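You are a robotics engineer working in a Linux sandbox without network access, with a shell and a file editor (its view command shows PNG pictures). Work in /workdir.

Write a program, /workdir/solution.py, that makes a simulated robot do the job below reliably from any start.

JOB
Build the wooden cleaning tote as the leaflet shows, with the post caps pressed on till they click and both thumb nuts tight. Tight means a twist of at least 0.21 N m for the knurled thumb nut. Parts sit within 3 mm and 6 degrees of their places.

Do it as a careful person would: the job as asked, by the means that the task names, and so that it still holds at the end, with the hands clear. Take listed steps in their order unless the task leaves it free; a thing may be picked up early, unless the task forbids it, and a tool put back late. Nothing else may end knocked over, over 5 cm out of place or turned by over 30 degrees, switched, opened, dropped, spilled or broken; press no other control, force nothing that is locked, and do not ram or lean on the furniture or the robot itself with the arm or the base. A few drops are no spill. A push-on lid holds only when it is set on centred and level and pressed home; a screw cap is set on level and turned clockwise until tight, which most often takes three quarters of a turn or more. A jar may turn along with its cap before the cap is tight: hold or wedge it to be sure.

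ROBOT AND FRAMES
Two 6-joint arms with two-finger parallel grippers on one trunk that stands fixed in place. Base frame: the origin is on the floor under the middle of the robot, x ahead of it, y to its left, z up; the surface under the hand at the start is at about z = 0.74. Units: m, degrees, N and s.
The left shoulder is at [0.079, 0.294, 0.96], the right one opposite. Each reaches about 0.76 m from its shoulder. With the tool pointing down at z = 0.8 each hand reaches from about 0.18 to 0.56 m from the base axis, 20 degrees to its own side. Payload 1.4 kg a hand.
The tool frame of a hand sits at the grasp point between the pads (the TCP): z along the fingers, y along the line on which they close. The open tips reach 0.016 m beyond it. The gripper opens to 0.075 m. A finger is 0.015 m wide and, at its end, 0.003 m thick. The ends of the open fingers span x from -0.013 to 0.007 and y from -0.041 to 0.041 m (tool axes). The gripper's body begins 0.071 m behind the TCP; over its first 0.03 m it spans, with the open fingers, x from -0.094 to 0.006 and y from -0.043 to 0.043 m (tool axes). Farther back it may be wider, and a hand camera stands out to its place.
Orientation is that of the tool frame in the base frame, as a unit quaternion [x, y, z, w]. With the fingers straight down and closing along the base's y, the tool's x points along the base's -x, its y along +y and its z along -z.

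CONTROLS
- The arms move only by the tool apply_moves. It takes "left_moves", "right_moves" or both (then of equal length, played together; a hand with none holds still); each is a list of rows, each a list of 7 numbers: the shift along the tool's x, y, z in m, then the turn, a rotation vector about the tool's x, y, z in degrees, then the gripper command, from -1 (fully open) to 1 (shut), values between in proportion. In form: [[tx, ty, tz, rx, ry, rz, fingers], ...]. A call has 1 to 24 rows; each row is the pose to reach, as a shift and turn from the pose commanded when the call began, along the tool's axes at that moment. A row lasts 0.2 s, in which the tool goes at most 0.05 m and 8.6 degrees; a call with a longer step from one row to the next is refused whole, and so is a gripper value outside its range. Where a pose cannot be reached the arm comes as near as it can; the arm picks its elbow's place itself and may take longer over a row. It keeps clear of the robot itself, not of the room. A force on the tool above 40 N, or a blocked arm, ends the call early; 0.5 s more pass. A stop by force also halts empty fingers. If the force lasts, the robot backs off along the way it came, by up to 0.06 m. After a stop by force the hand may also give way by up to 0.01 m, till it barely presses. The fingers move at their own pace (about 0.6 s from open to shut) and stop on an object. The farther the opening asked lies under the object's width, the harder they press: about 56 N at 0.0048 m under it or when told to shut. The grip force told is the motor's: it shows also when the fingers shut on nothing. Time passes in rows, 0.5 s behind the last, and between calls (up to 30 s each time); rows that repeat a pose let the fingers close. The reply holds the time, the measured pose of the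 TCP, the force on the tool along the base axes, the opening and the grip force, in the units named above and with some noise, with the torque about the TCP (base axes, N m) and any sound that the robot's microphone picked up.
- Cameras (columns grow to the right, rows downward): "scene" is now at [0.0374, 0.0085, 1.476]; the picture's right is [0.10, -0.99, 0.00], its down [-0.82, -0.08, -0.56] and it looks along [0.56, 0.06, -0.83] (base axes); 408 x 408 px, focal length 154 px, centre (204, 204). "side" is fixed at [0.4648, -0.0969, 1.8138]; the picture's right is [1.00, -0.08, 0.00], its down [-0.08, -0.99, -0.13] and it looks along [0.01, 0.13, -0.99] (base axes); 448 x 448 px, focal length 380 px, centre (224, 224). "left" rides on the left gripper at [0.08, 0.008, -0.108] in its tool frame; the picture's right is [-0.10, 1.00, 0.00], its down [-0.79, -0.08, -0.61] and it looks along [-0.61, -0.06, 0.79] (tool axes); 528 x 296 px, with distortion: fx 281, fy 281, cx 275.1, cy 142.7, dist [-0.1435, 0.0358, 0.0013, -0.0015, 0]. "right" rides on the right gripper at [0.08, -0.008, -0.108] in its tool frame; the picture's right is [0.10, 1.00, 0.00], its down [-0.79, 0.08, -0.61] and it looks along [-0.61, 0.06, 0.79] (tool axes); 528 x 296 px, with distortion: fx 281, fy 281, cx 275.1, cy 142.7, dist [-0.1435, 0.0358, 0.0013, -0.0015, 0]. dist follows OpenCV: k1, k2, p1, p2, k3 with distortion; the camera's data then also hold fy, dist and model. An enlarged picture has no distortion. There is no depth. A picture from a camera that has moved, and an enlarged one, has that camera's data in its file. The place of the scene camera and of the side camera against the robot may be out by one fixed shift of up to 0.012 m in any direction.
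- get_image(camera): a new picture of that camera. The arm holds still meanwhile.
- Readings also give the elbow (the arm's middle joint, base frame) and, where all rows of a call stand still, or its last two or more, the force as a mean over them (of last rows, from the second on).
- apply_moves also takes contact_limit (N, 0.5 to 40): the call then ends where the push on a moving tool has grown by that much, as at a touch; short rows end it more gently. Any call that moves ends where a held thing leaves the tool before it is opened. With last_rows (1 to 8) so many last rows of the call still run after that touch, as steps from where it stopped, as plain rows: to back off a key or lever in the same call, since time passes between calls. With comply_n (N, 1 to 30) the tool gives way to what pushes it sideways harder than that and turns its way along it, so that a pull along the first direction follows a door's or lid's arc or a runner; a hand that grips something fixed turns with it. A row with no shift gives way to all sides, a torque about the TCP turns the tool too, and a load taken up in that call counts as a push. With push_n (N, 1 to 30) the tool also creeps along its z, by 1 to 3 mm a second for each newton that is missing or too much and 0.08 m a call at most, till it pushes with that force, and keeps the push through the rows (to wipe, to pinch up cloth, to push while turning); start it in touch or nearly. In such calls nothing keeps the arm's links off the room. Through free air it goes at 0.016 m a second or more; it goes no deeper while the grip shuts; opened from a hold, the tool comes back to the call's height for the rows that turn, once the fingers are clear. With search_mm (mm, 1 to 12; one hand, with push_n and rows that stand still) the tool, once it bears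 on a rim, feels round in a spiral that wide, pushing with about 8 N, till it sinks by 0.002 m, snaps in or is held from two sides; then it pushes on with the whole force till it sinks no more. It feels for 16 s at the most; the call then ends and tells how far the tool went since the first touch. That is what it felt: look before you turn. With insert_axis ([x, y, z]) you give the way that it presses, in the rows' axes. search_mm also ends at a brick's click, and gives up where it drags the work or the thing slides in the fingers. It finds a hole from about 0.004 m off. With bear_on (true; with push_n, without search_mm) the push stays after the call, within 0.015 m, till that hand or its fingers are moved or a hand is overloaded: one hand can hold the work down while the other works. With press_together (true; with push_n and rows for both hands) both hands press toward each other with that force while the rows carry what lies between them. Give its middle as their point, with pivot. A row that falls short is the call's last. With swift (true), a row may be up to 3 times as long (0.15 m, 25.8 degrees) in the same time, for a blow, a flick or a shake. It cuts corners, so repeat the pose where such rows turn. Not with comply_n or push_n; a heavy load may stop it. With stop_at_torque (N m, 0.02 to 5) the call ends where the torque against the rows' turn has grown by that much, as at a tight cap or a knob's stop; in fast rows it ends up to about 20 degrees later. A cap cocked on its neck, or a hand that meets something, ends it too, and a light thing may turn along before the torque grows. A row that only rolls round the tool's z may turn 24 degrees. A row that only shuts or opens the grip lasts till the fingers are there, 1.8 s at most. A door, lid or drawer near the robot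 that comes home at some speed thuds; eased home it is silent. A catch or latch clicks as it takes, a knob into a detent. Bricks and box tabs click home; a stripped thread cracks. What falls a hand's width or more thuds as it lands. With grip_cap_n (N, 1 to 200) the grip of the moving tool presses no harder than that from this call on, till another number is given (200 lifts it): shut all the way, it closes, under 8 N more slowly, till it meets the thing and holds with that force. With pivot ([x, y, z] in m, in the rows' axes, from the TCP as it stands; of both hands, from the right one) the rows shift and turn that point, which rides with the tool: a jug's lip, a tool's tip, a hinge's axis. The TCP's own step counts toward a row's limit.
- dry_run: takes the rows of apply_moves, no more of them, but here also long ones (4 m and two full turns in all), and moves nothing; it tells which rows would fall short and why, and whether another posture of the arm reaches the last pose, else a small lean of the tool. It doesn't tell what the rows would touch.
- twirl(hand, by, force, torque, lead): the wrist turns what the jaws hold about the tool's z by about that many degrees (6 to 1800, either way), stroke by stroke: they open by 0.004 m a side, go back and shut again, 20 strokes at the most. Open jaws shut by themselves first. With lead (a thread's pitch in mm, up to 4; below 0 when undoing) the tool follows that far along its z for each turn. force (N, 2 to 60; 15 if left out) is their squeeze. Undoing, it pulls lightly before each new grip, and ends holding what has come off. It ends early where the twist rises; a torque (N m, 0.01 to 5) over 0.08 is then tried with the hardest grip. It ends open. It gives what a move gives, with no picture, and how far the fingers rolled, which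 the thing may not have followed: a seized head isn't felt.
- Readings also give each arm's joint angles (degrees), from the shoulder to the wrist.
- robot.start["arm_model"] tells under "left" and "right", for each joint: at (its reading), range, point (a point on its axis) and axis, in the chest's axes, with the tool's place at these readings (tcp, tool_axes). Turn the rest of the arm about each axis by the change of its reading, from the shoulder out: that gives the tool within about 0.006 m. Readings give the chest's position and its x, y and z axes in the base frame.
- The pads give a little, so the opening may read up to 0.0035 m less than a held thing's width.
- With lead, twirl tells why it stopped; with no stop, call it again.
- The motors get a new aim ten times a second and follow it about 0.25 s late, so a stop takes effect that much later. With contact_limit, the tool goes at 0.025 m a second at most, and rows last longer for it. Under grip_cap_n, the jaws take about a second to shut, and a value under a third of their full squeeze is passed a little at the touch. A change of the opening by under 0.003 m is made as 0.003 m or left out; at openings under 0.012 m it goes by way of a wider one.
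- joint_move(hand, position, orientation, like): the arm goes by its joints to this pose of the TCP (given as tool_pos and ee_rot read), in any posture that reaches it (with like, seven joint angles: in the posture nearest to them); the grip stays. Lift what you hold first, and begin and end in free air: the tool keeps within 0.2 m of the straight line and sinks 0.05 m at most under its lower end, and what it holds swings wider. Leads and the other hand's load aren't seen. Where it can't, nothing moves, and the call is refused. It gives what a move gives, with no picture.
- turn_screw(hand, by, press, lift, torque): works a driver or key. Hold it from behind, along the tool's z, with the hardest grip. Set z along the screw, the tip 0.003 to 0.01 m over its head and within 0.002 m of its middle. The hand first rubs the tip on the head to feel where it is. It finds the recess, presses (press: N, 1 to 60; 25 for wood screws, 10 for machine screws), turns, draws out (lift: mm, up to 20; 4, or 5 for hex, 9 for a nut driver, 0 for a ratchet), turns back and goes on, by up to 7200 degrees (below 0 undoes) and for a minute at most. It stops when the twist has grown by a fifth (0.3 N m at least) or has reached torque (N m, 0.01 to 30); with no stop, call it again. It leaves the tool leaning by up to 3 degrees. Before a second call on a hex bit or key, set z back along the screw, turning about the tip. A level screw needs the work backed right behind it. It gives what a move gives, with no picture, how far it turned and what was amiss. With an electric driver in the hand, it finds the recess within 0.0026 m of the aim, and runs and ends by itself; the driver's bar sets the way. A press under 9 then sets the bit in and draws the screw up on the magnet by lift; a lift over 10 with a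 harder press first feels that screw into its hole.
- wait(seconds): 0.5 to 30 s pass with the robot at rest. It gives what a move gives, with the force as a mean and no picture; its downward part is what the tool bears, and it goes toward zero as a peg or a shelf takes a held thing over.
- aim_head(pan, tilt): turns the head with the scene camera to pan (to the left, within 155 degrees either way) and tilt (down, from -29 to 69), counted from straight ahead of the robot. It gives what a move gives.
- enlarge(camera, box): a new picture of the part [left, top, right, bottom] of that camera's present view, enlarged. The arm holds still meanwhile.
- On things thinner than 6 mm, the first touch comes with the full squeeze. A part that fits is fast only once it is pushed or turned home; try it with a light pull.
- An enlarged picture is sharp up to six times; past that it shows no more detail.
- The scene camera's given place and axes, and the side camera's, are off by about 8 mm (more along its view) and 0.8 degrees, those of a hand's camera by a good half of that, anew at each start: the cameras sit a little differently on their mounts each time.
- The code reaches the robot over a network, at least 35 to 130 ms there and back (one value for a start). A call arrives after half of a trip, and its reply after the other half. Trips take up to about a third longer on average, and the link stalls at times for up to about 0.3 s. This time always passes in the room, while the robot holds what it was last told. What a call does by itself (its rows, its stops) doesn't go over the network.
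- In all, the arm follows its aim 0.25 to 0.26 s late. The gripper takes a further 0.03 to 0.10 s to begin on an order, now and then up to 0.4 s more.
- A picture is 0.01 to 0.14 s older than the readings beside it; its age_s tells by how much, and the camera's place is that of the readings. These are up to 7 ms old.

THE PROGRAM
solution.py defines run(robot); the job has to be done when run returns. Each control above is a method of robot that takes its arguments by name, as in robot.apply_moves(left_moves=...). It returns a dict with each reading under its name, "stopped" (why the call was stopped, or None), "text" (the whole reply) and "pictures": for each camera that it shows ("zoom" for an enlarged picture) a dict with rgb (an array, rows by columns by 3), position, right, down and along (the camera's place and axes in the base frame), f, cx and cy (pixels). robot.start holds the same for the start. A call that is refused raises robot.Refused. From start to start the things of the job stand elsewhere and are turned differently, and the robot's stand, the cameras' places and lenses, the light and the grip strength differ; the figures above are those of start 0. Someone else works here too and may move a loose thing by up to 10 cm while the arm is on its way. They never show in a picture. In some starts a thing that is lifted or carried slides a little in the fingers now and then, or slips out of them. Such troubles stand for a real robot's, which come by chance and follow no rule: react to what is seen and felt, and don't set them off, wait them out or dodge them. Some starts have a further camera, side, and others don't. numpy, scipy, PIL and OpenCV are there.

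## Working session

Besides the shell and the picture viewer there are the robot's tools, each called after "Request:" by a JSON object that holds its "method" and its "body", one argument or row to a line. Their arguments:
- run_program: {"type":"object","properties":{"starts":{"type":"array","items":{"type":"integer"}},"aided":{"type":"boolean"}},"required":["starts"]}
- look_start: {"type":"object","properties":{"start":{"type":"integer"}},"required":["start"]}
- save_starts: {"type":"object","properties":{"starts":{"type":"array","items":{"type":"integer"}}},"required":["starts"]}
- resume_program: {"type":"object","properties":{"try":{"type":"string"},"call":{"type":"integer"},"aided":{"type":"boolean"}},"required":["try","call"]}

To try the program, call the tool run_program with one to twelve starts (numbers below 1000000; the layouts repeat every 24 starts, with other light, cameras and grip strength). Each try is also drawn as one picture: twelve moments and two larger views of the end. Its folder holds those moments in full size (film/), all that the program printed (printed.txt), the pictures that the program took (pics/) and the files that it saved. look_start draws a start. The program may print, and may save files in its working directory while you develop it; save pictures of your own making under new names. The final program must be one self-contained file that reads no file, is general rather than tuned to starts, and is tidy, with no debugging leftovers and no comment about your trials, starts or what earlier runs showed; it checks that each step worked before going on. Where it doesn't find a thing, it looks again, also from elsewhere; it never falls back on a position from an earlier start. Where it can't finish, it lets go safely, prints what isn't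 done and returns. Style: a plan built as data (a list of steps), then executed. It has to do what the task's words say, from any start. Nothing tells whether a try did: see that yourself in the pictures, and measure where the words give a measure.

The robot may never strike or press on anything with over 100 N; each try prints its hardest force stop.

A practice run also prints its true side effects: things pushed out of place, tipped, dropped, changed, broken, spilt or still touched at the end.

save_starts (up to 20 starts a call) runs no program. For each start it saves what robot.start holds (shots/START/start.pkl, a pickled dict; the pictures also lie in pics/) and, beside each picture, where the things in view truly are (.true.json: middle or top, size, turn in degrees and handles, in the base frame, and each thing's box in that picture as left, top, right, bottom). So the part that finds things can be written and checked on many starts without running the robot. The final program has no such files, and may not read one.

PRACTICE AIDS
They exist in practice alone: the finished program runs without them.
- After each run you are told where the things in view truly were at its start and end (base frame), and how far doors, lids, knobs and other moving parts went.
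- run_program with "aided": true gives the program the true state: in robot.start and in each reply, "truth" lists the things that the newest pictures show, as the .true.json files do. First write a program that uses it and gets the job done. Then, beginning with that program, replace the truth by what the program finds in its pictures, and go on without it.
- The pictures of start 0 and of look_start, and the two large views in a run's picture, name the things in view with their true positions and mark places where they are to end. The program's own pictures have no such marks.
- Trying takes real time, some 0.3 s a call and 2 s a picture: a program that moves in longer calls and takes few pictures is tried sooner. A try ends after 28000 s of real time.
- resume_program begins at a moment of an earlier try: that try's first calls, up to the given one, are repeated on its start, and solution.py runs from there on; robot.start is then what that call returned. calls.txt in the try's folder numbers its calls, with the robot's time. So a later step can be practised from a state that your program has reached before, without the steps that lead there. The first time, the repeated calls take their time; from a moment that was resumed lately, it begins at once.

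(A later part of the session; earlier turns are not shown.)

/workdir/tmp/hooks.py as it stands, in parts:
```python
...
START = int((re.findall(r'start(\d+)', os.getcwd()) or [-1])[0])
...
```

Request:
{"method": "run_program", "body": {
  "starts": [0,1,2,4,6,7,8,10],
  "aided": true
}}

```text
start 0: the program ran to its end; ended at 1717 s after 1130 calls; force stops 0; side effects: none; picture: runs/015_start0/film.png
truly, at the start (base frame, m): tote base middle [0.555, 0.201, 0.834], turned 174.0 degrees; grooved post middle [0.477, -0.415, 0.78], turned -153.0 degrees; grooved post middle [0.426, 0.074, 0.78], turned 12.0 degrees; grooved post middle [0.38, -0.198, 0.78], turned 14.0 degrees; grooved post middle [0.405, -0.099, 0.78], turned -70.0 degrees; tote panel middle [0.352, 0.427, 0.783], turned -106.0 degrees; tote panel middle [0.417, 0.408, 0.783], turned -106.0 degrees; tote panel middle [0.45, 0.399, 0.783], turned -106.0 degrees; tote panel middle [0.548, 0.37, 0.783], turned -106.0 degrees; tote panel middle [0.385, 0.418, 0.783], turned -106.0 degrees; tote panel middle [0.515, 0.38, 0.783], turned -106.0 degrees; tote panel middle [0.482, 0.389, 0.783], turned -106.0 degrees; handle bar middle [0.354, 0.063, 0.747], turned -12.0 degrees; post cap middle [0.572, -0.044, 0.751], turned -98.0 degrees; post cap middle [0.323, -0.157, 0.751], turned 132.0 degrees; post cap middle [0.522, 0.03, 0.751], turned -33.0 degrees
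truly, at the end (base frame, m): tote base middle [0.367, 0.127, 0.834], turned -96.0 degrees; grooved post middle [0.411, 0.012, 0.79], turned -6.0 degrees; grooved post middle [0.324, 0.242, 0.79], turned -6.0 degrees; grooved post middle [0.302, 0.024, 0.79], turned 84.0 degrees; grooved post middle [0.433, 0.231, 0.79], turned -96.0 degrees; tote panel middle [0.318, 0.187, 0.792], turned -96.0 degrees; tote panel middle [0.308, 0.078, 0.792], turned 84.0 degrees; tote panel middle [0.427, 0.176, 0.792], turned -96.0 degrees; tote panel middle [0.416, 0.066, 0.792], turned 85.0 degrees; tote panel middle [0.379, 0.237, 0.792], turned 174.0 degrees; tote panel middle [0.357, 0.018, 0.792], turned 174.0 degrees; tote panel middle [0.367, 0.127, 0.792], turned 174.0 degrees; handle bar middle [0.367, 0.127, 0.912], turned 84.0 degrees; post cap middle [0.301, 0.023, 0.841], turned 74.0 degrees; post cap middle [0.324, 0.242, 0.841], turned -10.0 degrees; post cap middle [0.433, 0.231, 0.841], turned -85.0 degrees
set the base within reach: something holds the hand back
put in the corner post 2: something holds the hand back
put in the corner post 2: something holds the hand back
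put in the corner post 2: something holds the hand back
put in the corner post 2: something holds the hand back
put in the post cap 2: something holds the hand back
put in the post cap 2: something holds the hand back
put in the post cap 2: something holds the hand back
put in the post cap 2: something holds the hand back
put in the post cap 2: something holds the hand back
put in the post cap 2: something holds the hand back
put in the post cap 2: something holds the hand back
put in the post cap 4: something holds the hand back
put in the post cap 4: something holds the hand back
screw on the thumb nut 1: something holds the hand back
screw on the thumb nut 2: no nut can be brought to its place
screw on the thumb nut 2: no nut can be brought to its place
screw on the thumb nut 2: something holds the hand back
screw on the thumb nut 2: something holds the hand back
screw on the thumb nut 2: something holds the hand back
screw on the thumb nut 2: something holds the hand back
screw on the thumb nut 2: no nut can be brought to its place
screw on the thumb nut 2: no nut can be brought to its place
screw on the thumb nut 2: no nut can be brought to its place
screw on the thumb nut 2: no nut can be brought to its place
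screw on the thumb nut 2: no nut can be brought to its place
screw on the thumb nut 2: no nut can be brought to its place
Not done: screw on the thumb nut 2; put the rack back; take the hands clear

start 1: the program ran to its end; ended at 575 s after 408 calls; force stops 0; side effects: none; picture: runs/015_start1/film.png
truly, at the start (base frame, m): tote base middle [0.486, 0.09, 0.834], turned 86.0 degrees; grooved post middle [0.408, -0.159, 0.78], turned 142.0 degrees; grooved post middle [0.432, -0.236, 0.78], turned 118.0 degrees; grooved post middle [0.322, -0.232, 0.78], turned -141.0 degrees; grooved post middle [0.498, -0.184, 0.78], turned 175.0 degrees; tote panel middle [0.423, 0.412, 0.783], turned -95.0 degrees; tote panel middle [0.491, 0.407, 0.783], turned -95.0 degrees; tote panel middle [0.525, 0.404, 0.783], turned -95.0 degrees; tote panel middle [0.627, 0.396, 0.783], turned -95.0 degrees; tote panel middle [0.457, 0.409, 0.783], turned -95.0 degrees; tote panel middle [0.593, 0.398, 0.783], turned -95.0 degrees; tote panel middle [0.559, 0.401, 0.783], turned -95.0 degrees; handle bar middle [0.36, 0.233, 0.747], turned -174.0 degrees; post cap middle [0.268, -0.244, 0.751], turned 22.0 degrees; post cap middle [0.522, -0.126, 0.751], turned -98.0 degrees; post cap middle [0.546, -0.176, 0.751], turned 121.0 degrees
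truly, at the end (base frame, m): tote base middle [0.344, 0.152, 0.834], turned 87.0 degrees; grooved post middle [0.392, 0.038, 0.79], turned -93.0 degrees; grooved post middle [0.295, 0.265, 0.79], turned 86.0 degrees; grooved post middle [0.282, 0.045, 0.79], turned -92.0 degrees; grooved post middle [0.405, 0.258, 0.79], turned -4.0 degrees; tote panel middle [0.293, 0.391, 0.783], turned -96.0 degrees; tote panel middle [0.363, 0.387, 0.783], turned -96.0 degrees; tote panel middle [0.397, 0.387, 0.783], turned -96.0 degrees; tote panel middle [0.5, 0.391, 0.783], turned -96.0 degrees; tote panel middle [0.329, 0.389, 0.783], turned -96.0 degrees; tote panel middle [0.464, 0.39, 0.783], turned -96.0 degrees; tote panel middle [0.43, 0.388, 0.783], turned -96.0 degrees; handle bar middle [0.366, 0.524, 0.747], turned -89.0 degrees; post cap middle [0.268, -0.244, 0.751], turned 22.0 degrees; post cap middle [0.522, -0.126, 0.751], turned -98.0 degrees; post cap middle [0.546, -0.176, 0.751], turned 121.0 degrees
set the base within reach: something holds the hand back
put in the corner post 3: something holds the hand back
put in the corner post 4: something holds the hand back
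put in the yellow divider: the panel cannot be made out
put in the yellow divider: the panel cannot be made out
put in the yellow divider: the panel cannot be made out
put in the yellow divider: the panel cannot be made out
put in the yellow divider: the panel cannot be made out
put in the yellow divider: the panel cannot be made out
put in the yellow divider: the panel cannot be made out
put in the yellow divider: the panel cannot be made out
put in the yellow divider: the panel cannot be made out
put in the yellow divider: the panel cannot be made out
put in the yellow divider: the panel cannot be made out
put in the yellow divider: the panel cannot be made out
Not done: put in the yellow divider; put in the white side panel 1; put in the white side panel 2; put in the white side

start 2: the program ran to its end; ended at 998 s after 693 calls; force stops 0; side effects: none; picture: runs/015_start2/film.png
truly, at the start (base frame, m): tote base middle [0.399, -0.01, 0.834], turned 89.0 degrees; grooved post middle [0.323, -0.423, 0.78], turned -146.0 degrees; grooved post middle [0.384, -0.198, 0.78], turned 112.0 degrees; grooved post middle [0.253, -0.213, 0.78], turned 57.0 degrees; grooved post middle [0.354, -0.252, 0.78], turned 90.0 degrees; tote panel middle [0.33, 0.225, 0.783], turned -90.0 degrees; tote panel middle [0.398, 0.225, 0.783], turned -90.0 degrees; tote panel middle [0.432, 0.225, 0.783], turned -90.0 degrees; tote panel middle [0.534, 0.224, 0.783], turned -90.0 degrees; tote panel middle [0.364, 0.225, 0.783], turned -90.0 degrees; tote panel middle [0.5, 0.225, 0.783], turned -90.0 degrees; tote panel middle [0.466, 0.225, 0.783], turned -90.0 degrees; handle bar middle [0.626, -0.034, 0.747], turned -83.0 degrees; post cap middle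 [0.546, -0.406, 0.751], turned 32.0 degrees; post cap middle [0.252, -0.323, 0.751], turned 106.0 degrees; post cap middle [0.555, -0.295, 0.751], turned -140.0 degrees
truly, at the end (base frame, m): tote base middle [0.242, -0.063, 0.834], turned 92.0 degrees; grooved post middle [0.185, 0.045, 0.788], turned -87.0 degrees; grooved post middle [0.3, -0.172, 0.79], turned 92.0 degrees; grooved post middle [0.191, -0.175, 0.793], turned 44.0 degrees; grooved post middle [0.295, 0.049, 0.79], turned 2.0 degrees; tote panel middle [0.331, 0.224, 0.783], turned -90.0 degrees; tote panel middle [0.467, 0.224, 0.783], turned -90.0 degrees; tote panel middle [0.299, -0.117, 0.792], turned -88.0 degrees; tote panel middle [0.534, 0.224, 0.783], turned -90.0 degrees; tote panel middle [0.364, 0.225, 0.783], turned -90.0 degrees; tote panel middle [0.5, 0.224, 0.783], turned -90.0 degrees; tote panel middle [0.242, -0.064, 0.791], turned 2.0 degrees; handle bar middle [0.626, -0.034, 0.747], turned -83.0 degrees; post cap middle [0.546, -0.406, 0.751], turned 32.0 degrees; post cap middle [0.252, -0.323, 0.751], turned 106.0 degrees; post cap middle [0.555, -0.295, 0.751], turned -140.0 degrees
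put in the corner post 1: something holds the hand back
put in the white side panel 1: the panel does not go in
put in the white side panel 1: the panel does not go in
put in the white side panel 2: the base is not where it was
put in the white side panel 2: the rack cannot be made out
put in the white side panel 2: the base is not where it was
put in the white side panel 2: the panel cannot be made out in the fingers
put in the white side panel 2: something holds the hand back
put in the white side panel 2: the panel cannot be made out in the fingers
put in the white side panel 2: something holds the hand back
put in the white side panel 2: the base is not where it was
put in the white side panel 2: the base is not where it was
put in the white side panel 2: the rack cannot be made out
put in the white side panel 2: the base is not where it was
put in the white side panel 2: the panel cannot be made out in the fingers
Not done: put in the white side panel 2; put in the white side panel 3; put in the white side panel 4; put in the blue e

start 4: the program ran to its end; ended at 528 s after 364 calls; force stops 0; side effects: none; picture: runs/015_start4/film.png
truly, at the start (base frame, m): tote base middle [0.54, -0.034, 0.834], turned -88.0 degrees; grooved post middle [0.658, 0.041, 0.78], turned -107.0 degrees; grooved post middle [0.458, -0.302, 0.78], turned 176.0 degrees; grooved post middle [0.39, -0.103, 0.78], turned -78.0 degrees; grooved post middle [0.488, -0.384, 0.78], turned -35.0 degrees; tote panel middle [0.449, 0.269, 0.783], turned -79.0 degrees; tote panel middle [0.516, 0.282, 0.783], turned -79.0 degrees; tote panel middle [0.549, 0.289, 0.783], turned -79.0 degrees; tote panel middle [0.649, 0.308, 0.783], turned -79.0 degrees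; tote panel middle [0.483, 0.275, 0.783], turned -79.0 degrees; tote panel middle [0.616, 0.302, 0.783], turned -79.0 degrees; tote panel middle [0.583, 0.295, 0.783], turned -79.0 degrees; handle bar middle [0.396, -0.229, 0.747], turned 91.0 degrees; post cap middle [0.579, -0.433, 0.751], turned -68.0 degrees; post cap middle [0.341, -0.11, 0.751], turned 133.0 degrees; post cap middle [0.341, -0.323, 0.751], turned -89.0 degrees
truly, at the end (base frame, m): tote base middle [0.341, 0.044, 0.834], turned -86.0 degrees; grooved post middle [0.658, 0.041, 0.78], turned -107.0 degrees; grooved post middle [0.404, -0.062, 0.79], turned -176.0 degrees; grooved post middle [0.294, -0.069, 0.79], turned -175.0 degrees; grooved post middle [0.488, -0.384, 0.78], turned -35.0 degrees; tote panel middle [0.315, 0.27, 0.783], turned -79.0 degrees; tote panel middle [0.384, 0.282, 0.783], turned -79.0 degrees; tote panel middle [0.418, 0.287, 0.783], turned -79.0 degrees; tote panel middle [0.516, 0.304, 0.783], turned -79.0 degrees; tote panel middle [0.35, 0.275, 0.783], turned -79.0 degrees; tote panel middle [0.483, 0.298, 0.783], turned -79.0 degrees; tote panel middle [0.451, 0.293, 0.783], turned -79.0 degrees; handle bar middle [0.396, -0.229, 0.747], turned 91.0 degrees; post cap middle [0.579, -0.433, 0.751], turned -68.0 degrees; post cap middle [0.331, -0.403, 0.751], turned 11.0 degrees; post cap middle [0.341, -0.323, 0.751], turned -89.0 degrees
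put in the corner post 3: something has been moved
put in the corner post 3: something has been moved
put in the corner post 3: something has been moved
put in the corner post 3: something has been moved
put in the corner post 3: something has been moved
put in the corner post 3: something has been moved
put in the corner post 3: something has been moved
put in the corner post 3: something has been moved
put in the corner post 3: something has been moved
put in the corner post 3: something has been moved
put in the corner post 3: something has been moved
put in the corner post 3: something has been moved
Not done: put in the corner post 3; put in the corner post 4; put in the yellow divider; put in the white side panel 1;

start 6: the program ran to its end; ended at 821 s after 562 calls; force stops 0; side effects: none; picture: runs/015_start6/film.png
truly, at the start (base frame, m): tote base middle [0.411, 0.065, 0.834], turned 91.0 degrees; grooved post middle [0.24, -0.094, 0.78], turned 67.0 degrees; grooved post middle [0.397, -0.15, 0.78], turned -76.0 degrees; grooved post middle [0.48, -0.214, 0.78], turned 70.0 degrees; grooved post middle [0.264, -0.146, 0.78], turned -64.0 degrees; tote panel middle [0.302, 0.358, 0.783], turned -100.0 degrees; tote panel middle [0.369, 0.346, 0.783], turned -100.0 degrees; tote panel middle [0.402, 0.34, 0.783], turned -100.0 degrees; tote panel middle [0.503, 0.323, 0.783], turned -100.0 degrees; tote panel middle [0.335, 0.352, 0.783], turned -100.0 degrees; tote panel middle [0.469, 0.329, 0.783], turned -100.0 degrees; tote panel middle [0.436, 0.335, 0.783], turned -100.0 degrees; handle bar middle [0.259, 0.051, 0.747], turned -21.0 degrees; post cap middle [0.187, -0.088, 0.751], turned -24.0 degrees; post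 cap middle [0.494, -0.405, 0.751], turned -136.0 degrees; post cap middle [0.43, -0.21, 0.751], turned 166.0 degrees
truly, at the end (base frame, m): tote base middle [0.351, 0.119, 0.834], turned 91.0 degrees; grooved post middle [0.298, 0.007, 0.79], turned 91.0 degrees; grooved post middle [0.404, 0.229, 0.79], turned -88.0 degrees; grooved post middle [0.294, 0.227, 0.79], turned -90.0 degrees; grooved post middle [0.408, 0.01, 0.79], turned 4.0 degrees; tote panel middle [0.405, 0.174, 0.792], turned -89.0 degrees; tote panel middle [0.297, 0.062, 0.792], turned 91.0 degrees; tote panel middle [0.407, 0.065, 0.792], turned 91.0 degrees; tote panel middle [0.295, 0.172, 0.792], turned 91.0 degrees; tote panel middle [0.349, 0.228, 0.792], turned -179.0 degrees; tote panel middle [0.353, 0.008, 0.792], turned -179.0 degrees; tote panel middle [0.351, 0.118, 0.792], turned -179.0 degrees; handle bar middle [0.36, -0.258, 0.747], turned -150.0 degrees; post cap middle [0.187, -0.088, 0.751], turned -24.0 degrees; post cap middle [0.494, -0.405, 0.751], turned -136.0 degrees; post cap middle [0.43, -0.21, 0.751], turned 166.0 degrees
put in the corner post 1: something holds the hand back
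put in the corner post 3: something holds the hand back
put in the post cap 1: something holds the hand back
put in the post cap 1: something holds the hand back
put in the post cap 1: something holds the hand back
put in the post cap 1: something holds the hand back
put in the post cap 1: something holds the hand back
put in the post cap 1: something holds the hand back
put in the post cap 1: something holds the hand back
put in the post cap 1: something holds the hand back
put in the post cap 1: something holds the hand back
put in the post cap 1: something holds the hand back
put in the post cap 1: something holds the hand back
put in the post cap 1: something holds the hand back
Not done: put in the post cap 1; put in the post cap 2; put in the post cap 3; put in the post cap 4; put in the handle

start 7: the program ran to its end; ended at 1254 s after 765 calls; force stops 0; side effects: wc panel3 is still touched; picture: runs/015_start7/film.png
truly, at the start (base frame, m): tote base middle [0.521, 0.039, 0.834], turned -91.0 degrees; grooved post middle [0.362, -0.265, 0.78], turned 122.0 degrees; grooved post middle [0.485, -0.135, 0.78], turned 37.0 degrees; grooved post middle [0.505, -0.291, 0.78], turned -89.0 degrees; grooved post middle [0.357, 0.024, 0.78], turned -103.0 degrees; tote panel middle [0.462, 0.339, 0.783], turned -76.0 degrees; tote panel middle [0.528, 0.356, 0.783], turned -76.0 degrees; tote panel middle [0.561, 0.365, 0.783], turned -76.0 degrees; tote panel middle [0.66, 0.39, 0.783], turned -76.0 degrees; tote panel middle [0.495, 0.348, 0.783], turned -76.0 degrees; tote panel middle [0.627, 0.382, 0.783], turned -76.0 degrees; tote panel middle [0.594, 0.373, 0.783], turned -76.0 degrees; handle bar middle [0.36, 0.198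, 0.747], turned -136.0 degrees; post cap middle [0.431, -0.246, 0.751], turned 172.0 degrees; post cap middle [0.616, -0.306, 0.751], turned 80.0 degrees; post cap middle [0.32, 0.086, 0.751], turned -154.0 degrees
truly, at the end (base frame, m): tote base middle [0.354, 0.112, 0.834], turned -91.0 degrees; grooved post middle [0.296, 0.004, 0.79], turned 179.0 degrees; grooved post middle [0.412, 0.221, 0.79], turned 89.0 degrees; grooved post middle [0.302, 0.224, 0.79], turned 178.0 degrees; grooved post middle [0.407, 0.0, 0.79], turned 88.0 degrees; tote panel middle [0.311, 0.323, 0.783], turned -75.0 degrees; tote panel middle [0.377, 0.339, 0.783], turned -75.0 degrees; tote panel middle [0.411, 0.345, 0.783], turned -75.0 degrees; tote panel middle [0.439, 0.369, 0.808], turned 105.0 degrees; tote panel middle [0.344, 0.331, 0.783], turned -75.0 degrees; tote panel middle [0.478, 0.357, 0.783], turned -75.0 degrees; tote panel middle [0.354, 0.112, 0.792], turned 179.0 degrees; handle bar middle [0.387, 0.481, 0.747], turned -61.0 degrees; post cap middle [0.431, -0.246, 0.751], turned 172.0 degrees; post cap middle [0.616, -0.306, 0.751], turned 80.0 degrees; post cap middle [0.41, -0.345, 0.751], turned 40.0 degrees
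set the base within reach: something has been moved
put in the corner post 3: something holds the hand back
put in the white side panel 1: something holds the hand back
put in the white side panel 1: the panel does not go in
put in the white side panel 1: something holds the hand back
put in the white side panel 1: the panel does not go in
put in the white side panel 1: the panel does not go in
put in the white side panel 1: the panel does not go in
put in the white side panel 1: the panel does not go in
put in the white side panel 1: the panel does not go in
put in the white side panel 1: the panel does not go in
put in the white side panel 1: the panel does not go in
put in the white side panel 1: the panel does not go in
put in the white side panel 1: the panel does not go in
let go: the panel does not go in
let go: the panel does not go in
Not done: put in the white side panel 1; put in the white side panel 2; put in the white side panel 3; put in the white

start 8: the program ran to its end; ended at 1732 s after 1124 calls; force stops 0; side effects: none; picture: runs/015_start8/film.png
truly, at the start (base frame, m): tote base middle [0.554, 0.162, 0.834], turned -21.0 degrees; grooved post middle [0.354, -0.047, 0.78], turned 14.0 degrees; grooved post middle [0.464, -0.19, 0.78], turned 19.0 degrees; grooved post middle [0.506, -0.345, 0.78], turned -76.0 degrees; grooved post middle [0.284, -0.413, 0.78], turned 30.0 degrees; tote panel middle [0.31, 0.356, 0.783], turned -78.0 degrees; tote panel middle [0.376, 0.37, 0.783], turned -78.0 degrees; tote panel middle [0.41, 0.377, 0.783], turned -78.0 degrees; tote panel middle [0.51, 0.397, 0.783], turned -78.0 degrees; tote panel middle [0.343, 0.363, 0.783], turned -78.0 degrees; tote panel middle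 [0.476, 0.39, 0.783], turned -78.0 degrees; tote panel middle [0.443, 0.383, 0.783], turned -78.0 degrees; handle bar middle [0.298, 0.099, 0.747], turned -9.0 degrees; post cap middle [0.267, -0.187, 0.751], turned -145.0 degrees; post cap middle [0.349, -0.388, 0.751], turned -43.0 degrees; post cap middle [0.41, -0.287, 0.751], turned 61.0 degrees
truly, at the end (base frame, m): tote base middle [0.351, 0.143, 0.834], turned -93.0 degrees; grooved post middle [0.4, 0.031, 0.79], turned -2.0 degrees; grooved post middle [0.29, 0.036, 0.79], turned -3.0 degrees; grooved post middle [0.412, 0.25, 0.79], turned 178.0 degrees; grooved post middle [0.302, 0.256, 0.79], turned -3.0 degrees; tote panel middle [0.293, 0.091, 0.792], turned -93.0 degrees; tote panel middle [0.409, 0.195, 0.792], turned 87.0 degrees; tote panel middle [0.403, 0.085, 0.792], turned -93.0 degrees; tote panel middle [0.299, 0.201, 0.792], turned 87.0 degrees; tote panel middle [0.345, 0.033, 0.792], turned -3.0 degrees; tote panel middle [0.357, 0.252, 0.792], turned -3.0 degrees; tote panel middle [0.351, 0.143, 0.792], turned -3.0 degrees; handle bar middle [0.351, 0.143, 0.912], turned -93.0 degrees; post cap middle [0.4, 0.03, 0.841], turned 120.0 degrees; post cap middle [0.301, 0.256, 0.841], turned 72.0 degrees; post cap middle [0.29, 0.036, 0.841], turned 42.0 degrees
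put in the corner post 1: something holds the hand back
put in the corner post 2: something holds the hand back
put in the white side panel 1: the panel cannot be made out in the fingers
put in the white side panel 2: something holds the hand back
put in the white side panel 2: something holds the hand back
put in the handle bar: something holds the hand back
The tote is built.

start 10: the program ran to its end; ended at 486 s after 359 calls; force stops 0; side effects: none; picture: runs/015_start10/film.png
truly, at the start (base frame, m): tote base middle [0.51, 0.13, 0.834], turned -90.0 degrees; grooved post middle [0.67, 0.092, 0.78], turned -129.0 degrees; grooved post middle [0.346, 0.119, 0.78], turned -39.0 degrees; grooved post middle [0.3, -0.107, 0.78], turned -21.0 degrees; grooved post middle [0.645, 0.199, 0.78], turned 5.0 degrees; tote panel middle [0.46, 0.418, 0.783], turned -117.0 degrees; tote panel middle [0.52, 0.386, 0.783], turned -117.0 degrees; tote panel middle [0.551, 0.371, 0.783], turned -117.0 degrees; tote panel middle [0.641, 0.324, 0.783], turned -117.0 degrees; tote panel middle [0.49, 0.402, 0.783], turned -117.0 degrees; tote panel middle [0.611, 0.339, 0.783], turned -117.0 degrees; tote panel middle [0.581, 0.355, 0.783], turned -117.0 degrees; handle bar middle [0.339, 0.24, 0.747], turned -18.0 degrees; post cap middle [0.501, -0.232, 0.751], turned 113.0 degrees; post cap middle [0.388, -0.126, 0.751], turned 178.0 degrees; post cap middle [0.502, -0.373, 0.751], turned -38.0 degrees
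truly, at the end (base frame, m): tote base middle [0.352, 0.122, 0.834], turned -90.0 degrees; grooved post middle [0.296, 0.232, 0.79], turned -1.0 degrees; grooved post middle [0.296, 0.011, 0.79], turned -1.0 degrees; grooved post middle [0.406, 0.012, 0.79], turned 89.0 degrees; grooved post middle [0.406, 0.232, 0.79], turned -90.0 degrees; tote panel middle [0.328, 0.402, 0.783], turned -118.0 degrees; tote panel middle [0.4, 0.389, 0.783], turned -118.0 degrees; tote panel middle [0.429, 0.374, 0.783], turned -118.0 degrees; tote panel middle [0.521, 0.33, 0.783], turned -118.0 degrees; tote panel middle [0.37, 0.405, 0.783], turned -118.0 degrees; tote panel middle [0.49, 0.344, 0.783], turned -118.0 degrees; tote panel middle [0.459, 0.359, 0.783], turned -118.0 degrees; handle bar middle [0.388, 0.54, 0.747], turned -89.0 degrees; post cap middle [0.501, -0.232, 0.751], turned 113.0 degrees; post cap middle [0.388, -0.126, 0.751], turned 178.0 degrees; post cap middle [0.502, -0.373, 0.751], turned -38.0 degrees
put in the corner post 4: something holds the hand back
put in the corner post 4: something holds the hand back
put in the yellow divider: the panel cannot be made out
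put in the yellow divider: the panel cannot be made out
put in the yellow divider: the panel cannot be made out
put in the yellow divider: the panel cannot be made out
put in the yellow divider: the panel cannot be made out
put in the yellow divider: the panel cannot be made out
put in the yellow divider: something holds the hand back
put in the yellow divider: the panel cannot be made out
put in the yellow divider: the panel cannot be made out
put in the yellow divider: the panel cannot be made out
put in the yellow divider: the panel cannot be made out
put in the yellow divider: the panel cannot be made out
Not done: put in the yellow divider; put in the white side panel 1; put in the white side panel 2; put in the white side
```

```bash
cd /workdir; sed -i 's/^def print(\*a): log(.PRINT., \*a); builtins.print.*/def print(*a): log("PRINT", *a)/' tmp/hooks.py; cat > sh.sh <<'EOF'
#!/bin/bash
# sh.sh RUN START pattern before after [nth]
f=/workdir/runs/$1_start$2/out.txt; n=$(grep -n "$3" $f | sed -n "${6:-1}p" | cut -d: -f1); sed -n "$((n-$4>0?n-$4:1)),$((n+$5))p" $f | sed 's/  */ /g; s/ M \[.*//; s/ tilt 0$//; s/\[ /[/g; s/ ([0-9.]*)$//' | cut -c1-150
EOF
chmod +x sh.sh; ./sh.sh 015 6 "cap 1: something holds" 5 0 2; echo; ./sh.sh 015 8 "post 1: something holds" 6 0; echo;  ./sh.sh 015 8 "bar: something holds" 6 0; echo; ./sh.sh 015 0 "post 2: something holds" 5 0 2; echo; ./sh.sh 015 0 "cap 2: something holds" 5 0 2; echo; ./sh.sh 015 10 "post 4: something holds" 5 0 2; echo; ./sh.sh 015 1 "post 3: something holds" 5 0
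```

```text
[506 742] carry 0.0 right
[507 744] swing r p[424. -208. 813.] q[12. 37. 93. 46. 0. 28.]
[508 744] see#214 cap True s0.72 e137 su7 tier0/3 brown d [0.8 -1.8 -2.3 -0.2 -0. -0.2] err [-8.2 -1.1 -0.1]
[508 744] see#215 bar True s0.73 e125 su2 tier0/1 brown d [0.1 0.1 -0.6 0.2 0.2 -0.1] err [-8.9 -2.1 -0.8]
[509 744] see#216 cap True s0.68 e258 su2 tier0/1 brown d [-0.1 0.2 0.5 0. -0. 0. ] err [-8.3 -1.1 0. ]
[510 746] PRINT put in the post cap 1: something holds the hand back

[103 172] swing l p[349. -57. 864.] q[-49. 44. 71. 61. -12. -62.]
[104 172] see#49 post True s0.71 e312 su1 tier0/3 wood d [1.7 1.1 0.2 0. -0.2 0.2] err [0.1 -7.1 1.9]
[104 172] see#50 base True s0.77 e634 su4 tier0/1 wood d [1.8 -0.4 0.1 -0.2 0. 0. ] err [4.8 -6.3 3.2]
[104 172] see#51 bar True s0.78 e239 su8 tier0/1 brown d [2.4 -2. -0.7 0.1 -0. -0.5] err [-1.3 -9.7 1.8]
[104 172] see nut None
[105 172] see#53 post True s0.68 e427 su5 tier0/1 wood d [-0.8 0.1 -0.1 0. -0. -0.1] err [-0.2 -7. 2.2]
[106 174] PRINT put in the corner post 1: something holds the hand back

[822 1174] carry 0.3 left
[824 1181] swing r p[79. -514. 982.] q[-83. -4. 108. 73. 0. 2.]
[826 1190] swing l p[411. -58. 813.] q[-44. 56. 60. 55. -10. -45.]
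[827 1190] see#304 bar True s0.78 e202 su6 tier0/1 brown d [-0.5 -1.6 -1.9 -0.1 0.2 0.4] err [-1.6 -9.9 0.9]
[827 1190] see#305 base True s0.66 e336 su2 tier0/3 blue d [-0.1 0.8 -0.6 0.1 -0.1 0.3] err [5.3 -7.3 3.2]
[828 1190] see#306 bar True s0.80 e191 su2 tier0/1 brown d [0.2 -1. 0.2 -0.1 -0.1 -0. ] err [-2.1 -10. 0.9]
[829 1191] PRINT put in the handle bar: something holds the hand back

[176 286] see base None
[176 286] see#85 post True s0.77 e316 su3 tier0/1 wood d [0.3 -0.6 -0.1 -0.1 0.1 0.1] err [0.6 -8.1 -1.2]
[176 286] see#86 nut True s0.85 e112 su6 tier0/1 yellow d [0.4 -0.7 0.1 -0. -0.1 -0.1] 
[176 286] see#87 cap True s0.72 e105 su4 tier0/3 brown d [0. -0.2 0.2 -0. 0.1 0.1] err [1.2 -6.2 -0.5]
[177 286] see#88 post True s0.80 e353 su3 tier0/1 wood d [-0.1 0.6 0.2 0. 0. 0. ] err [2.8 -8.4 -1.2]
[178 288] PRINT put in the corner post 2: something holds the hand back

[605 883] carry 0.1 left
[606 885] swing l p[532. 139. 810.] q[-12. 60. 53. 71. 2. -92.]
[607 885] see#240 cap True s0.81 e172 su1 tier0/1 brown d [0.6 0.8 0.1 0.1 -0. -0. ] err [12.6 -13.5 -2.8]
[607 885] see#241 base True s0.69 e583 su1 tier0/3 wood d [0. 0.1 0.1 0. 0. -0. ] err [11.7 -8.5 -0.3]
[608 885] see#242 cap True s0.80 e347 su0 tier0/1 brown d [-0. -0. -0. -0. -0. 0.] err [12.8 -13.5 -2.8]
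[609 887] PRINT put in the post cap 2: something holds the hand back

[274 382] swing l p[517. 193. 862.] q[-17. 51. 59. 69. 2. 74.]
[275 382] see#116 post True s0.79 e362 su8 tier0/1 wood d [1.3 2.5 -1.2 0.3 -0.2 -0.4] err [-2.9 -3.2 1.2]
[275 382] see#117 base True s0.86 e1757 su3 tier0/1 wood d [0.2 0.6 1.2 0.1 -0.1 0.2] err [-3.9 -2.3 3.5]
[275 382] see rack None
[276 382] see#119 post True s0.70 e473 su3 tier0/1 wood d [-0.2 0.1 0.1 -0. 0.1 -0.4] err [-3.1 -3.2 1.3]
[277 384] PRINT put in the corner post 4: something holds the hand back

[233 334] see#100 post True s0.82 e297 su1 tier0/1 wood d [0.1 -0. -0.4 -0. 0.1 0.2] err [-7. -13.5 2.4]
[233 334] see#101 nut True s0.72 e63 su19 tier0/3 yellow d [-1.4 0.3 0.7 0.1 0.2 0.3] 
[233 334] see#102 cap True s0.73 e64 su1 tier0/1 brown d [-0.1 -0. -0.2 -0. 0. -0. ] err [-3.4 -15. 2.4]
[233 334] see#103 cap True s0.70 e98 su3 tier0/3 brown d [0.3 0.2 0.1 0. -0.1 0.1] err [-4.8 -16.3 2.4]
[234 334] see#104 post True s0.70 e677 su5 tier0/1 wood d [0.1 -0.2 0.1 -0. -0.1 -0.2] err [-5.8 -15.1 2.3]
[235 336] PRINT put in the corner post 3: something holds the hand back
```

```bash
cd /workdir && ./sh.sh 015 1 "divider: the panel cannot" 4 0 2; ./sh.sh 015 10 "divider: the panel cannot" 4 0 2; echo; ./sh.sh 015 4 "something has been moved" 7 0 2;  echo; ./sh.sh 015 0 "nut 2: no nut" 3 1 1; ./sh.sh 015 0 "nut 2: no nut" 12 1 3; echo; ./sh.sh 015 8 "made out in the fingers" 4 0
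```

```text
[365 521] see#157 rack True s0.53 e1157 su3 tier0/3 None d [2.5 -1.2 -0. -0.2 -0.2 -0. ] 
[365 521] see base None
[365 521] see#159 bar True s0.89 e158 su4 tier0/1 brown d [3.1 -0.4 0.1 0.2 -0.1 -0.6] err [6.9 -8. 3. ]
[366 521] see#160 panel False s0.40 e70 su3 tier0/1 wood d [0.2 -0.4 0.2 0. 0.1 0.1] err [5.9 -20.1 2.9] tilt 3
[366 521] PRINT put in the yellow divider: the panel cannot be made out
[314 431] swing l p[459. 350. 865.] q[13. 38. 79. 62. 2. -48.]
[315 431] see#136 rack True s0.50 e1064 su3 tier0/3 None d [-2.4 -0.3 0.6 0. 0.2 -0.2] 
[315 431] see base None
[316 431] see#138 panel False s0.36 e49 su2 tier0/1 wood d [0.1 -0.2 -0.1 0.2 -0.1 0. ] err [1.7 -6.5 1.4] tilt 3
[316 431] PRINT put in the yellow divider: the panel cannot be made out

[240 340] survey missing []
[240 340] recover missing []
[240 340] carry 0.2 left
[241 350] swing l p[210. 310. 857.] q[-3. -10. 144. 46. 1. 29.]
[242 350] see#125 post False s0.20 e-80 su2 tier0/3 white d [-2.2 -0.1 -0.9 0.1 0.3 0.1] err far
[242 350] see#126 rack True s0.64 e178 su1 tier0/3 None d [1.5 -0.4 -0.1 -0. -0.1 -0.2] 
[242 350] see#127 post False s0.20 e-8 su1 tier0/3 None d [0.4 0. 0. -0. 0.1 -0.1] err far
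[242 350] PRINT put in the corner post 3: something has been moved

[970 1491] grip 49.9
[972 1493] see#358 nut True s0.75 e255 su0 tier0/1 yellow d [-0.2 -0.1 0.1 0. -0. -0. ] 
[972 1493] carry inf None
[972 1493] PRINT screw on the thumb nut 2: no nut can be brought to its place
[973 1497] recover missing []
[1015 1555] see#374 nut True s0.75 e282 su0 tier0/1 yellow d [0. -0. 0. 0. 0. -0.] 
[1016 1556] settle True [0.1 1. 2.2]
[1018 1560] settle True [1.1 -0.4 0.3]
[1019 1561] grip 26.0
[1020 1561] see#375 nut True s0.62 e171 su0 tier0/3 yellow d [0.5 0. 0.4 -0. 0.3 -0. ] 
[1022 1564] see#376 nut True s0.76 e245 su0 tier0/3 yellow d [0.1 0. -0.1 -0. -0.1 -0. ] 
[1023 1566] swing r p[493. -287. 809.] q[-0. 46. 79. 52. 2. 59.]
[1024 1566] see#377 nut True s0.74 e238 su0 tier0/3 yellow d [0.1 -0. -0.1 -0. -0. -0. ] 
[1026 1569] settle True [-0.8 0.7 1. -0.9 0.6 1. ]
[1028 1572] grip 49.9
[1030 1574] see#378 nut True s0.76 e257 su0 tier0/1 yellow d [0.2 0.2 -0. 0. 0. -0. ] 
[1030 1574] carry inf None
[1030 1574] PRINT screw on the thumb nut 2: no nut can be brought to its place
[1031 1577] recover missing []

[336 509] settle True [-0.4 -0.6 1.4]
[338 512] settle True [-0.3 0.4 -0.5]
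[339 513] grip 3.6
[340 513] see#142 panel False s0.77 e254 su6 tier0/2 white d [0.2 0.5 3.3 0.4 -0.4 0.6] err [10.6 -8.1 2. ]
[340 513] PRINT put in the white side panel 1: the panel cannot be made out in the fingers
```

```bash
cd /workdir && grep "STEP\|PRINT\|best_haul\|check_seat\|lower" runs/015_start2/out.txt | sed 's/  */ /g' | cut -c1-120 | sed -n '5,42p'; grep -o "see#[0-9]* base.*err.*" runs/015_start2/out.txt | grep -v "tier0" | cut -c1-130 | head
```

```text
[ 49 102] STEP set the base within reach real 151 cpu 32
[ 49 102] best_haul base 8.8 right [404.4 -12.8] -> [335. -20.] turn 0 blockers [] (0.0)
[ 81 133] STEP put in the corner post 1 real 177 cpu 36
[ 85 140] PRINT put in the corner post 1: something holds the hand back
[ 113 168] lower post True 81.0 (0.0)
[ 120 178] lower post True 0.6 (0.0)
[ 124 182] check_seat post [ 0.2 0.1 -0.2] err [ 2.3 -4.3 0.8] tilt 0 (0.4)
[ 124 182] STEP put in the corner post 2 real 220 cpu 41
[ 144 205] lower post True 76.8 (0.0)
[ 149 212] lower post True 0.7 (0.0)
[ 153 216] check_seat post [-0. 0.8 -0.7] err [ 2.4 -1. 0.4] tilt 0 (0.3)
[ 153 216] STEP put in the corner post 3 real 251 cpu 45
[ 175 246] lower post True 78.1 (0.0)
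[ 187 270] lower post True 0.9 (0.1)
[ 191 273] check_seat post [-0. 0.5 -0. ] err [ 5.2 -3.8 0.5] tilt 0 (0.3)
[ 191 273] STEP put in the corner post 4 real 303 cpu 49
[ 213 305] lower post True 80.9 (0.0)
[ 222 319] lower post True 1.1 (0.1)
[ 226 323] check_seat post [-0.1 0.6 -0.5] err [ 4.4 -1.2 0.4] tilt 0 (0.3)
[ 226 323] STEP put in the yellow divider real 352 cpu 52
[ 262 379] lower panel True 65.5 (0.0)
[ 265 383] lower panel True 31.9 (0.0)
[ 270 390] check_seat panel [-0. -0. 0.1] err [ 3.6 -2.6 0.2] tilt 0 (0.4)
[ 270 390] STEP put in the white side panel 1 real 406 cpu 55
[ 299 431] lower panel False 72.1 (0.1)
[ 311 454] lower panel False 73.2 (0.1)
[ 312 455] PRINT put in the white side panel 1: the panel does not go in
[ 326 476] lower panel True 0.3 (0.0)
[ 361 520] lower panel False 73.2 (0.1)
[ 371 538] lower panel False 73.4 (0.1)
[ 372 540] PRINT put in the white side panel 1: the panel does not go in
[ 383 557] lower panel True 0.5 (0.0)
[ 416 598] lower panel False 71.6 (0.1)
[ 427 611] lower panel True 62.0 (0.0)
[ 428 613] lower panel True 46.5 (0.0)
[ 433 620] check_seat panel [ 0.4 -0.3 0.2] err [ 2.1 -4.2 0.2] tilt 0 (0.4)
[ 433 620] STEP put in the white side panel 2 real 610 cpu 67
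[ 448 645] PRINT put in the white side panel 2: the base is not where it was
see#202 base True s0.48 e271 su27 tier1/3 wood d [-32.6 -13.3  -2.9  -0.5   0.6 -16.5] err far
see#264 base True s0.43 e103 su6 tier2/3 wood d [ 82.5 -33.5  -1.2  -0.    0.1  15.9] err [18.4  4.9  2. ] tilt 1
```

```bash
cd /workdir && ls && wc -l src/* && cat build.sh sm.sh sh.sh && cat src/00_head.py src/10_kin.py
```

```text
__pycache__
a1.py
a2.py
a3.py
a4.py
a5.py
a6.py
a7.py
build.sh
dev.py
exp.py
explib.py
kin.py
kinlib.py
mont.py
pics
plot.py
runs
sh.sh
shots
sm.sh
solution.py
src
start0
tmp
v0.py
   112 src/00_head.py
    63 src/10_kin.py
   227 src/20_shapes.py
   216 src/30_vision.py
   117 src/35_filter.py
   216 src/38_world.py
   113 src/40_space.py
   174 src/50_arm.py
   298 src/60_choose.py
   328 src/70_job.py
   275 src/75_insert.py
    54 src/80_plan.py
  2193 total
#!/bin/bash
# usage: build.sh [extra dev files...]
cd /workdir; cat src/*.py "$@" > solution.py; python3 -m py_compile solution.py && echo built $(wc -l < solution.py)
#!/bin/bash
# summary of a run: sm.sh NNN
for d in /workdir/runs/$1_start*; do echo "== ${d##*/} $(grep END $d/out.txt | tail -1)"; grep "PRINT\|CRASH\|left the tool\|heard: [^s]" $d/out.txt | grep -v "REPLY.*torque grew" | cut -c1-130 | sed 's/  */ /g' | awk '{k=$0; sub(/^[^]]*\]/,"",k); if(k!=p) print; p=k}' | head -${2:-14}; done
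#!/bin/bash
# sh.sh RUN START pattern before after [nth]
f=/workdir/runs/$1_start$2/out.txt; n=$(grep -n "$3" $f | sed -n "${6:-1}p" | cut -d: -f1); sed -n "$((n-$4>0?n-$4:1)),$((n+$5))p" $f | sed 's/  */ /g; s/ M \[.*//; s/ tilt 0$//; s/\[ /[/g; s/ ([0-9.]*)$//' | cut -c1-150
"""Builds the wooden cleaning tote with a two-armed robot.

The cameras feed one Kalman filter that holds the arms' joint errors, the
cameras' mounts and the pose of every part; it is corrected by fitting edge
models to the pictures.  The job is a list of steps (PLAN) that run() executes.
Units are metres and radians unless a name says otherwise.
"""
import itertools
from collections import namedtuple

import cv2
import numpy as np
from scipy.spatial import ConvexHull
from scipy.spatial.transform import Rotation

MM = 1e-3
DEG = np.pi / 180
TABLE_Z = 0.74
UP = np.array([0.0, 0.0, 1.0])


class Trouble(Exception):
    """An attempt did not work out; the step may be tried again."""


# ---------------------------------------------------------------- geometry

def pose(p=(0, 0, 0), rot=None):
    T = np.eye(4)
    T[:3, 3] = p
    if rot is not None:
        T[:3, :3] = rot
    return T


def shift(x=0.0, y=0.0, z=0.0):
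    """A translation; arrays give a stack of them."""
    p = np.stack(np.broadcast_arrays(x, y, z), -1)
    T = np.tile(np.eye(4), p.shape[:-1] + (1, 1))
    T[..., :3, 3] = p
    return T


def turn(axis, angle):
    """A rotation about the x, y or z axis; an array gives a stack of them."""
    i, j = {"x": (1, 2), "y": (2, 0), "z": (0, 1)}[axis]
    T = np.tile(np.eye(4), np.shape(angle) + (1, 1))
    T[..., i, i] = T[..., j, j] = np.cos(angle)
    T[..., j, i] = np.sin(angle)
    T[..., i, j] = -np.sin(angle)
    return T


def inverse(T):
    out = np.zeros_like(T)
    out[..., :3, :3] = np.swapaxes(T[..., :3, :3], -1, -2)
    out[..., :3, 3] = -(out[..., :3, :3] @ T[..., :3, 3:])[..., 0]
    out[..., 3, 3] = 1
    return out


def apply(T, points):
    return points @ np.swapaxes(T[..., :3, :3], -1, -2) + (T[:3, 3] if T.ndim == 2 else T[..., None, :3, 3])


def from_twist(v):
    """The pose for a shift and a rotation vector."""
    return pose(v[:3], Rotation.from_rotvec(v[3:]).as_matrix())


def to_twist(T):
    return np.r_[T[:3, 3], Rotation.from_matrix(T[:3, :3]).as_rotvec()]


def between(A, B, share):
    return A @ from_twist(to_twist(inverse(A) @ B) * share)


def raised(T, height):
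    return shift(z=height) @ T


def adjoint(T):
    """Carries a small twist from the axes of T into those of its parent."""
    A = np.zeros((6, 6))
    A[:3, :3] = A[3:, 3:] = T[:3, :3]
    A[:3, 3:] = np.cross(T[:3, 3], T[:3, :3].T).T
    return A


def heading(T):
    return np.arctan2(T[..., 1, 0], T[..., 0, 0])


def planar(T):
    """The place and the heading of a pose, without its height and its tilt."""
    return shift(T[0, 3], T[1, 3]) @ turn("z", heading(T))


def wrap(angle, period=2 * np.pi):
    return (angle + period / 2) % period - period / 2


def norm(v):
    return np.linalg.norm(v, axis=-1)


def spread(mm, deg):
    """The covariance of a pose from its deviations along and about x, y and z."""
    return np.diag(np.r_[np.broadcast_to(mm, 3) * MM, np.broadcast_to(deg, 3) * DEG] ** 2)


# -------------------------------------------------------------- kinematics

SIDES = {"left": 1, "right": -1}
UPPER_ARM, FOREARM, ELBOW_OFFSET, WRIST = 0.264, 0.245, 0.06, 0.0738
TOOL = shift(0.044, 0, 0.1663)
JOINT_AXES = "zyyyxz"
JOINT_LOW = np.array([-125, -45, 32, -87, -70, -115]) * DEG
JOINT_HIGH = np.array([125, 100, 170, 87, 70, 115]) * DEG
JOINT_EASE = np.array([20, 15, 28, 10, 30, 20]) * DEG


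def chain(side, q):
    """The frames of the six joints and of the tool, for one posture or many."""
    links = (shift(0.06, 0.3 * SIDES[side], 0.96), shift(0.02), shift(z=UPPER_ARM),
             shift(-ELBOW_OFFSET, 0, FOREARM), shift(z=WRIST), np.eye(4))
    frames, T = [], np.eye(4)
    for k, (link, axis) in enumerate(zip(links, JOINT_AXES)):
        T = T @ link @ turn(axis, q[..., k])
        frames.append(T)
    return frames + [T @ TOOL]


def forward(side, q):
    return chain(side, q)[-1]


def backward(side, T):
    """The elbow-up posture for tool poses T; not a number where out of reach."""
    w = (T @ inverse(TOOL))[..., :3, 3] - (0.06, 0.3 * SIDES[side], 0.96)
    q1 = np.arctan2(w[..., 1], w[..., 0])
    local = turn("z", -q1) @ T
    pitch = np.arctan2(local[..., 0, 2], local[..., 2, 2]) % (2 * np.pi)
    q5 = -np.arcsin(np.clip(local[..., 1, 2], -1, 1))
    q6 = np.arctan2(local[..., 1, 0], local[..., 1, 1])
    r = norm(w[..., :2]) - 0.02 - WRIST * np.sin(pitch)
    z = w[..., 2] - WRIST * np.cos(pitch)
    lower = np.hypot(FOREARM, ELBOW_OFFSET)
    cosine = (r * r + z * z - UPPER_ARM ** 2 - lower ** 2) / (2 * UPPER_ARM * lower)
    bend = np.arccos(np.where(np.abs(cosine) < 1, cosine, np.nan))
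    q2 = np.arctan2(r, z) - np.arctan2(lower * np.sin(bend), UPPER_ARM + lower * np.cos(bend))
    q3 = bend + np.arctan2(ELBOW_OFFSET, FOREARM)
    return np.stack([q1, q2, q3, pitch - q2 - q3, q5, q6], -1)


def strain(q):
    """How near postures come to the ends of the joints' ranges; infinite beyond them."""
    spare = np.minimum(q - JOINT_LOW, JOINT_HIGH - q) / JOINT_EASE
    return np.where((spare > 0.1).all(-1), 2 * (np.maximum(1 - spare, 0) ** 2).sum(-1), np.inf)


def joint_twists(side, q):
    """The twist of the tool, in its own axes, for a turn of each joint."""
    frames = chain(side, q)
    back = inverse(frames[-1])
    return np.stack([adjoint(back @ F)[:, 3 + "xyz".index(a)] for F, a in zip(frames, JOINT_AXES)], 1)


def pointing(p, yaw, tilt=0.0):
    """A tool pose at p: fingers down and leaning by tilt towards yaw, the camera behind them."""
    p = np.asarray(p)
    return shift(p[..., 0], p[..., 1], p[..., 2]) @ turn("z", yaw) @ turn("y", np.pi - np.asarray(tilt))
```

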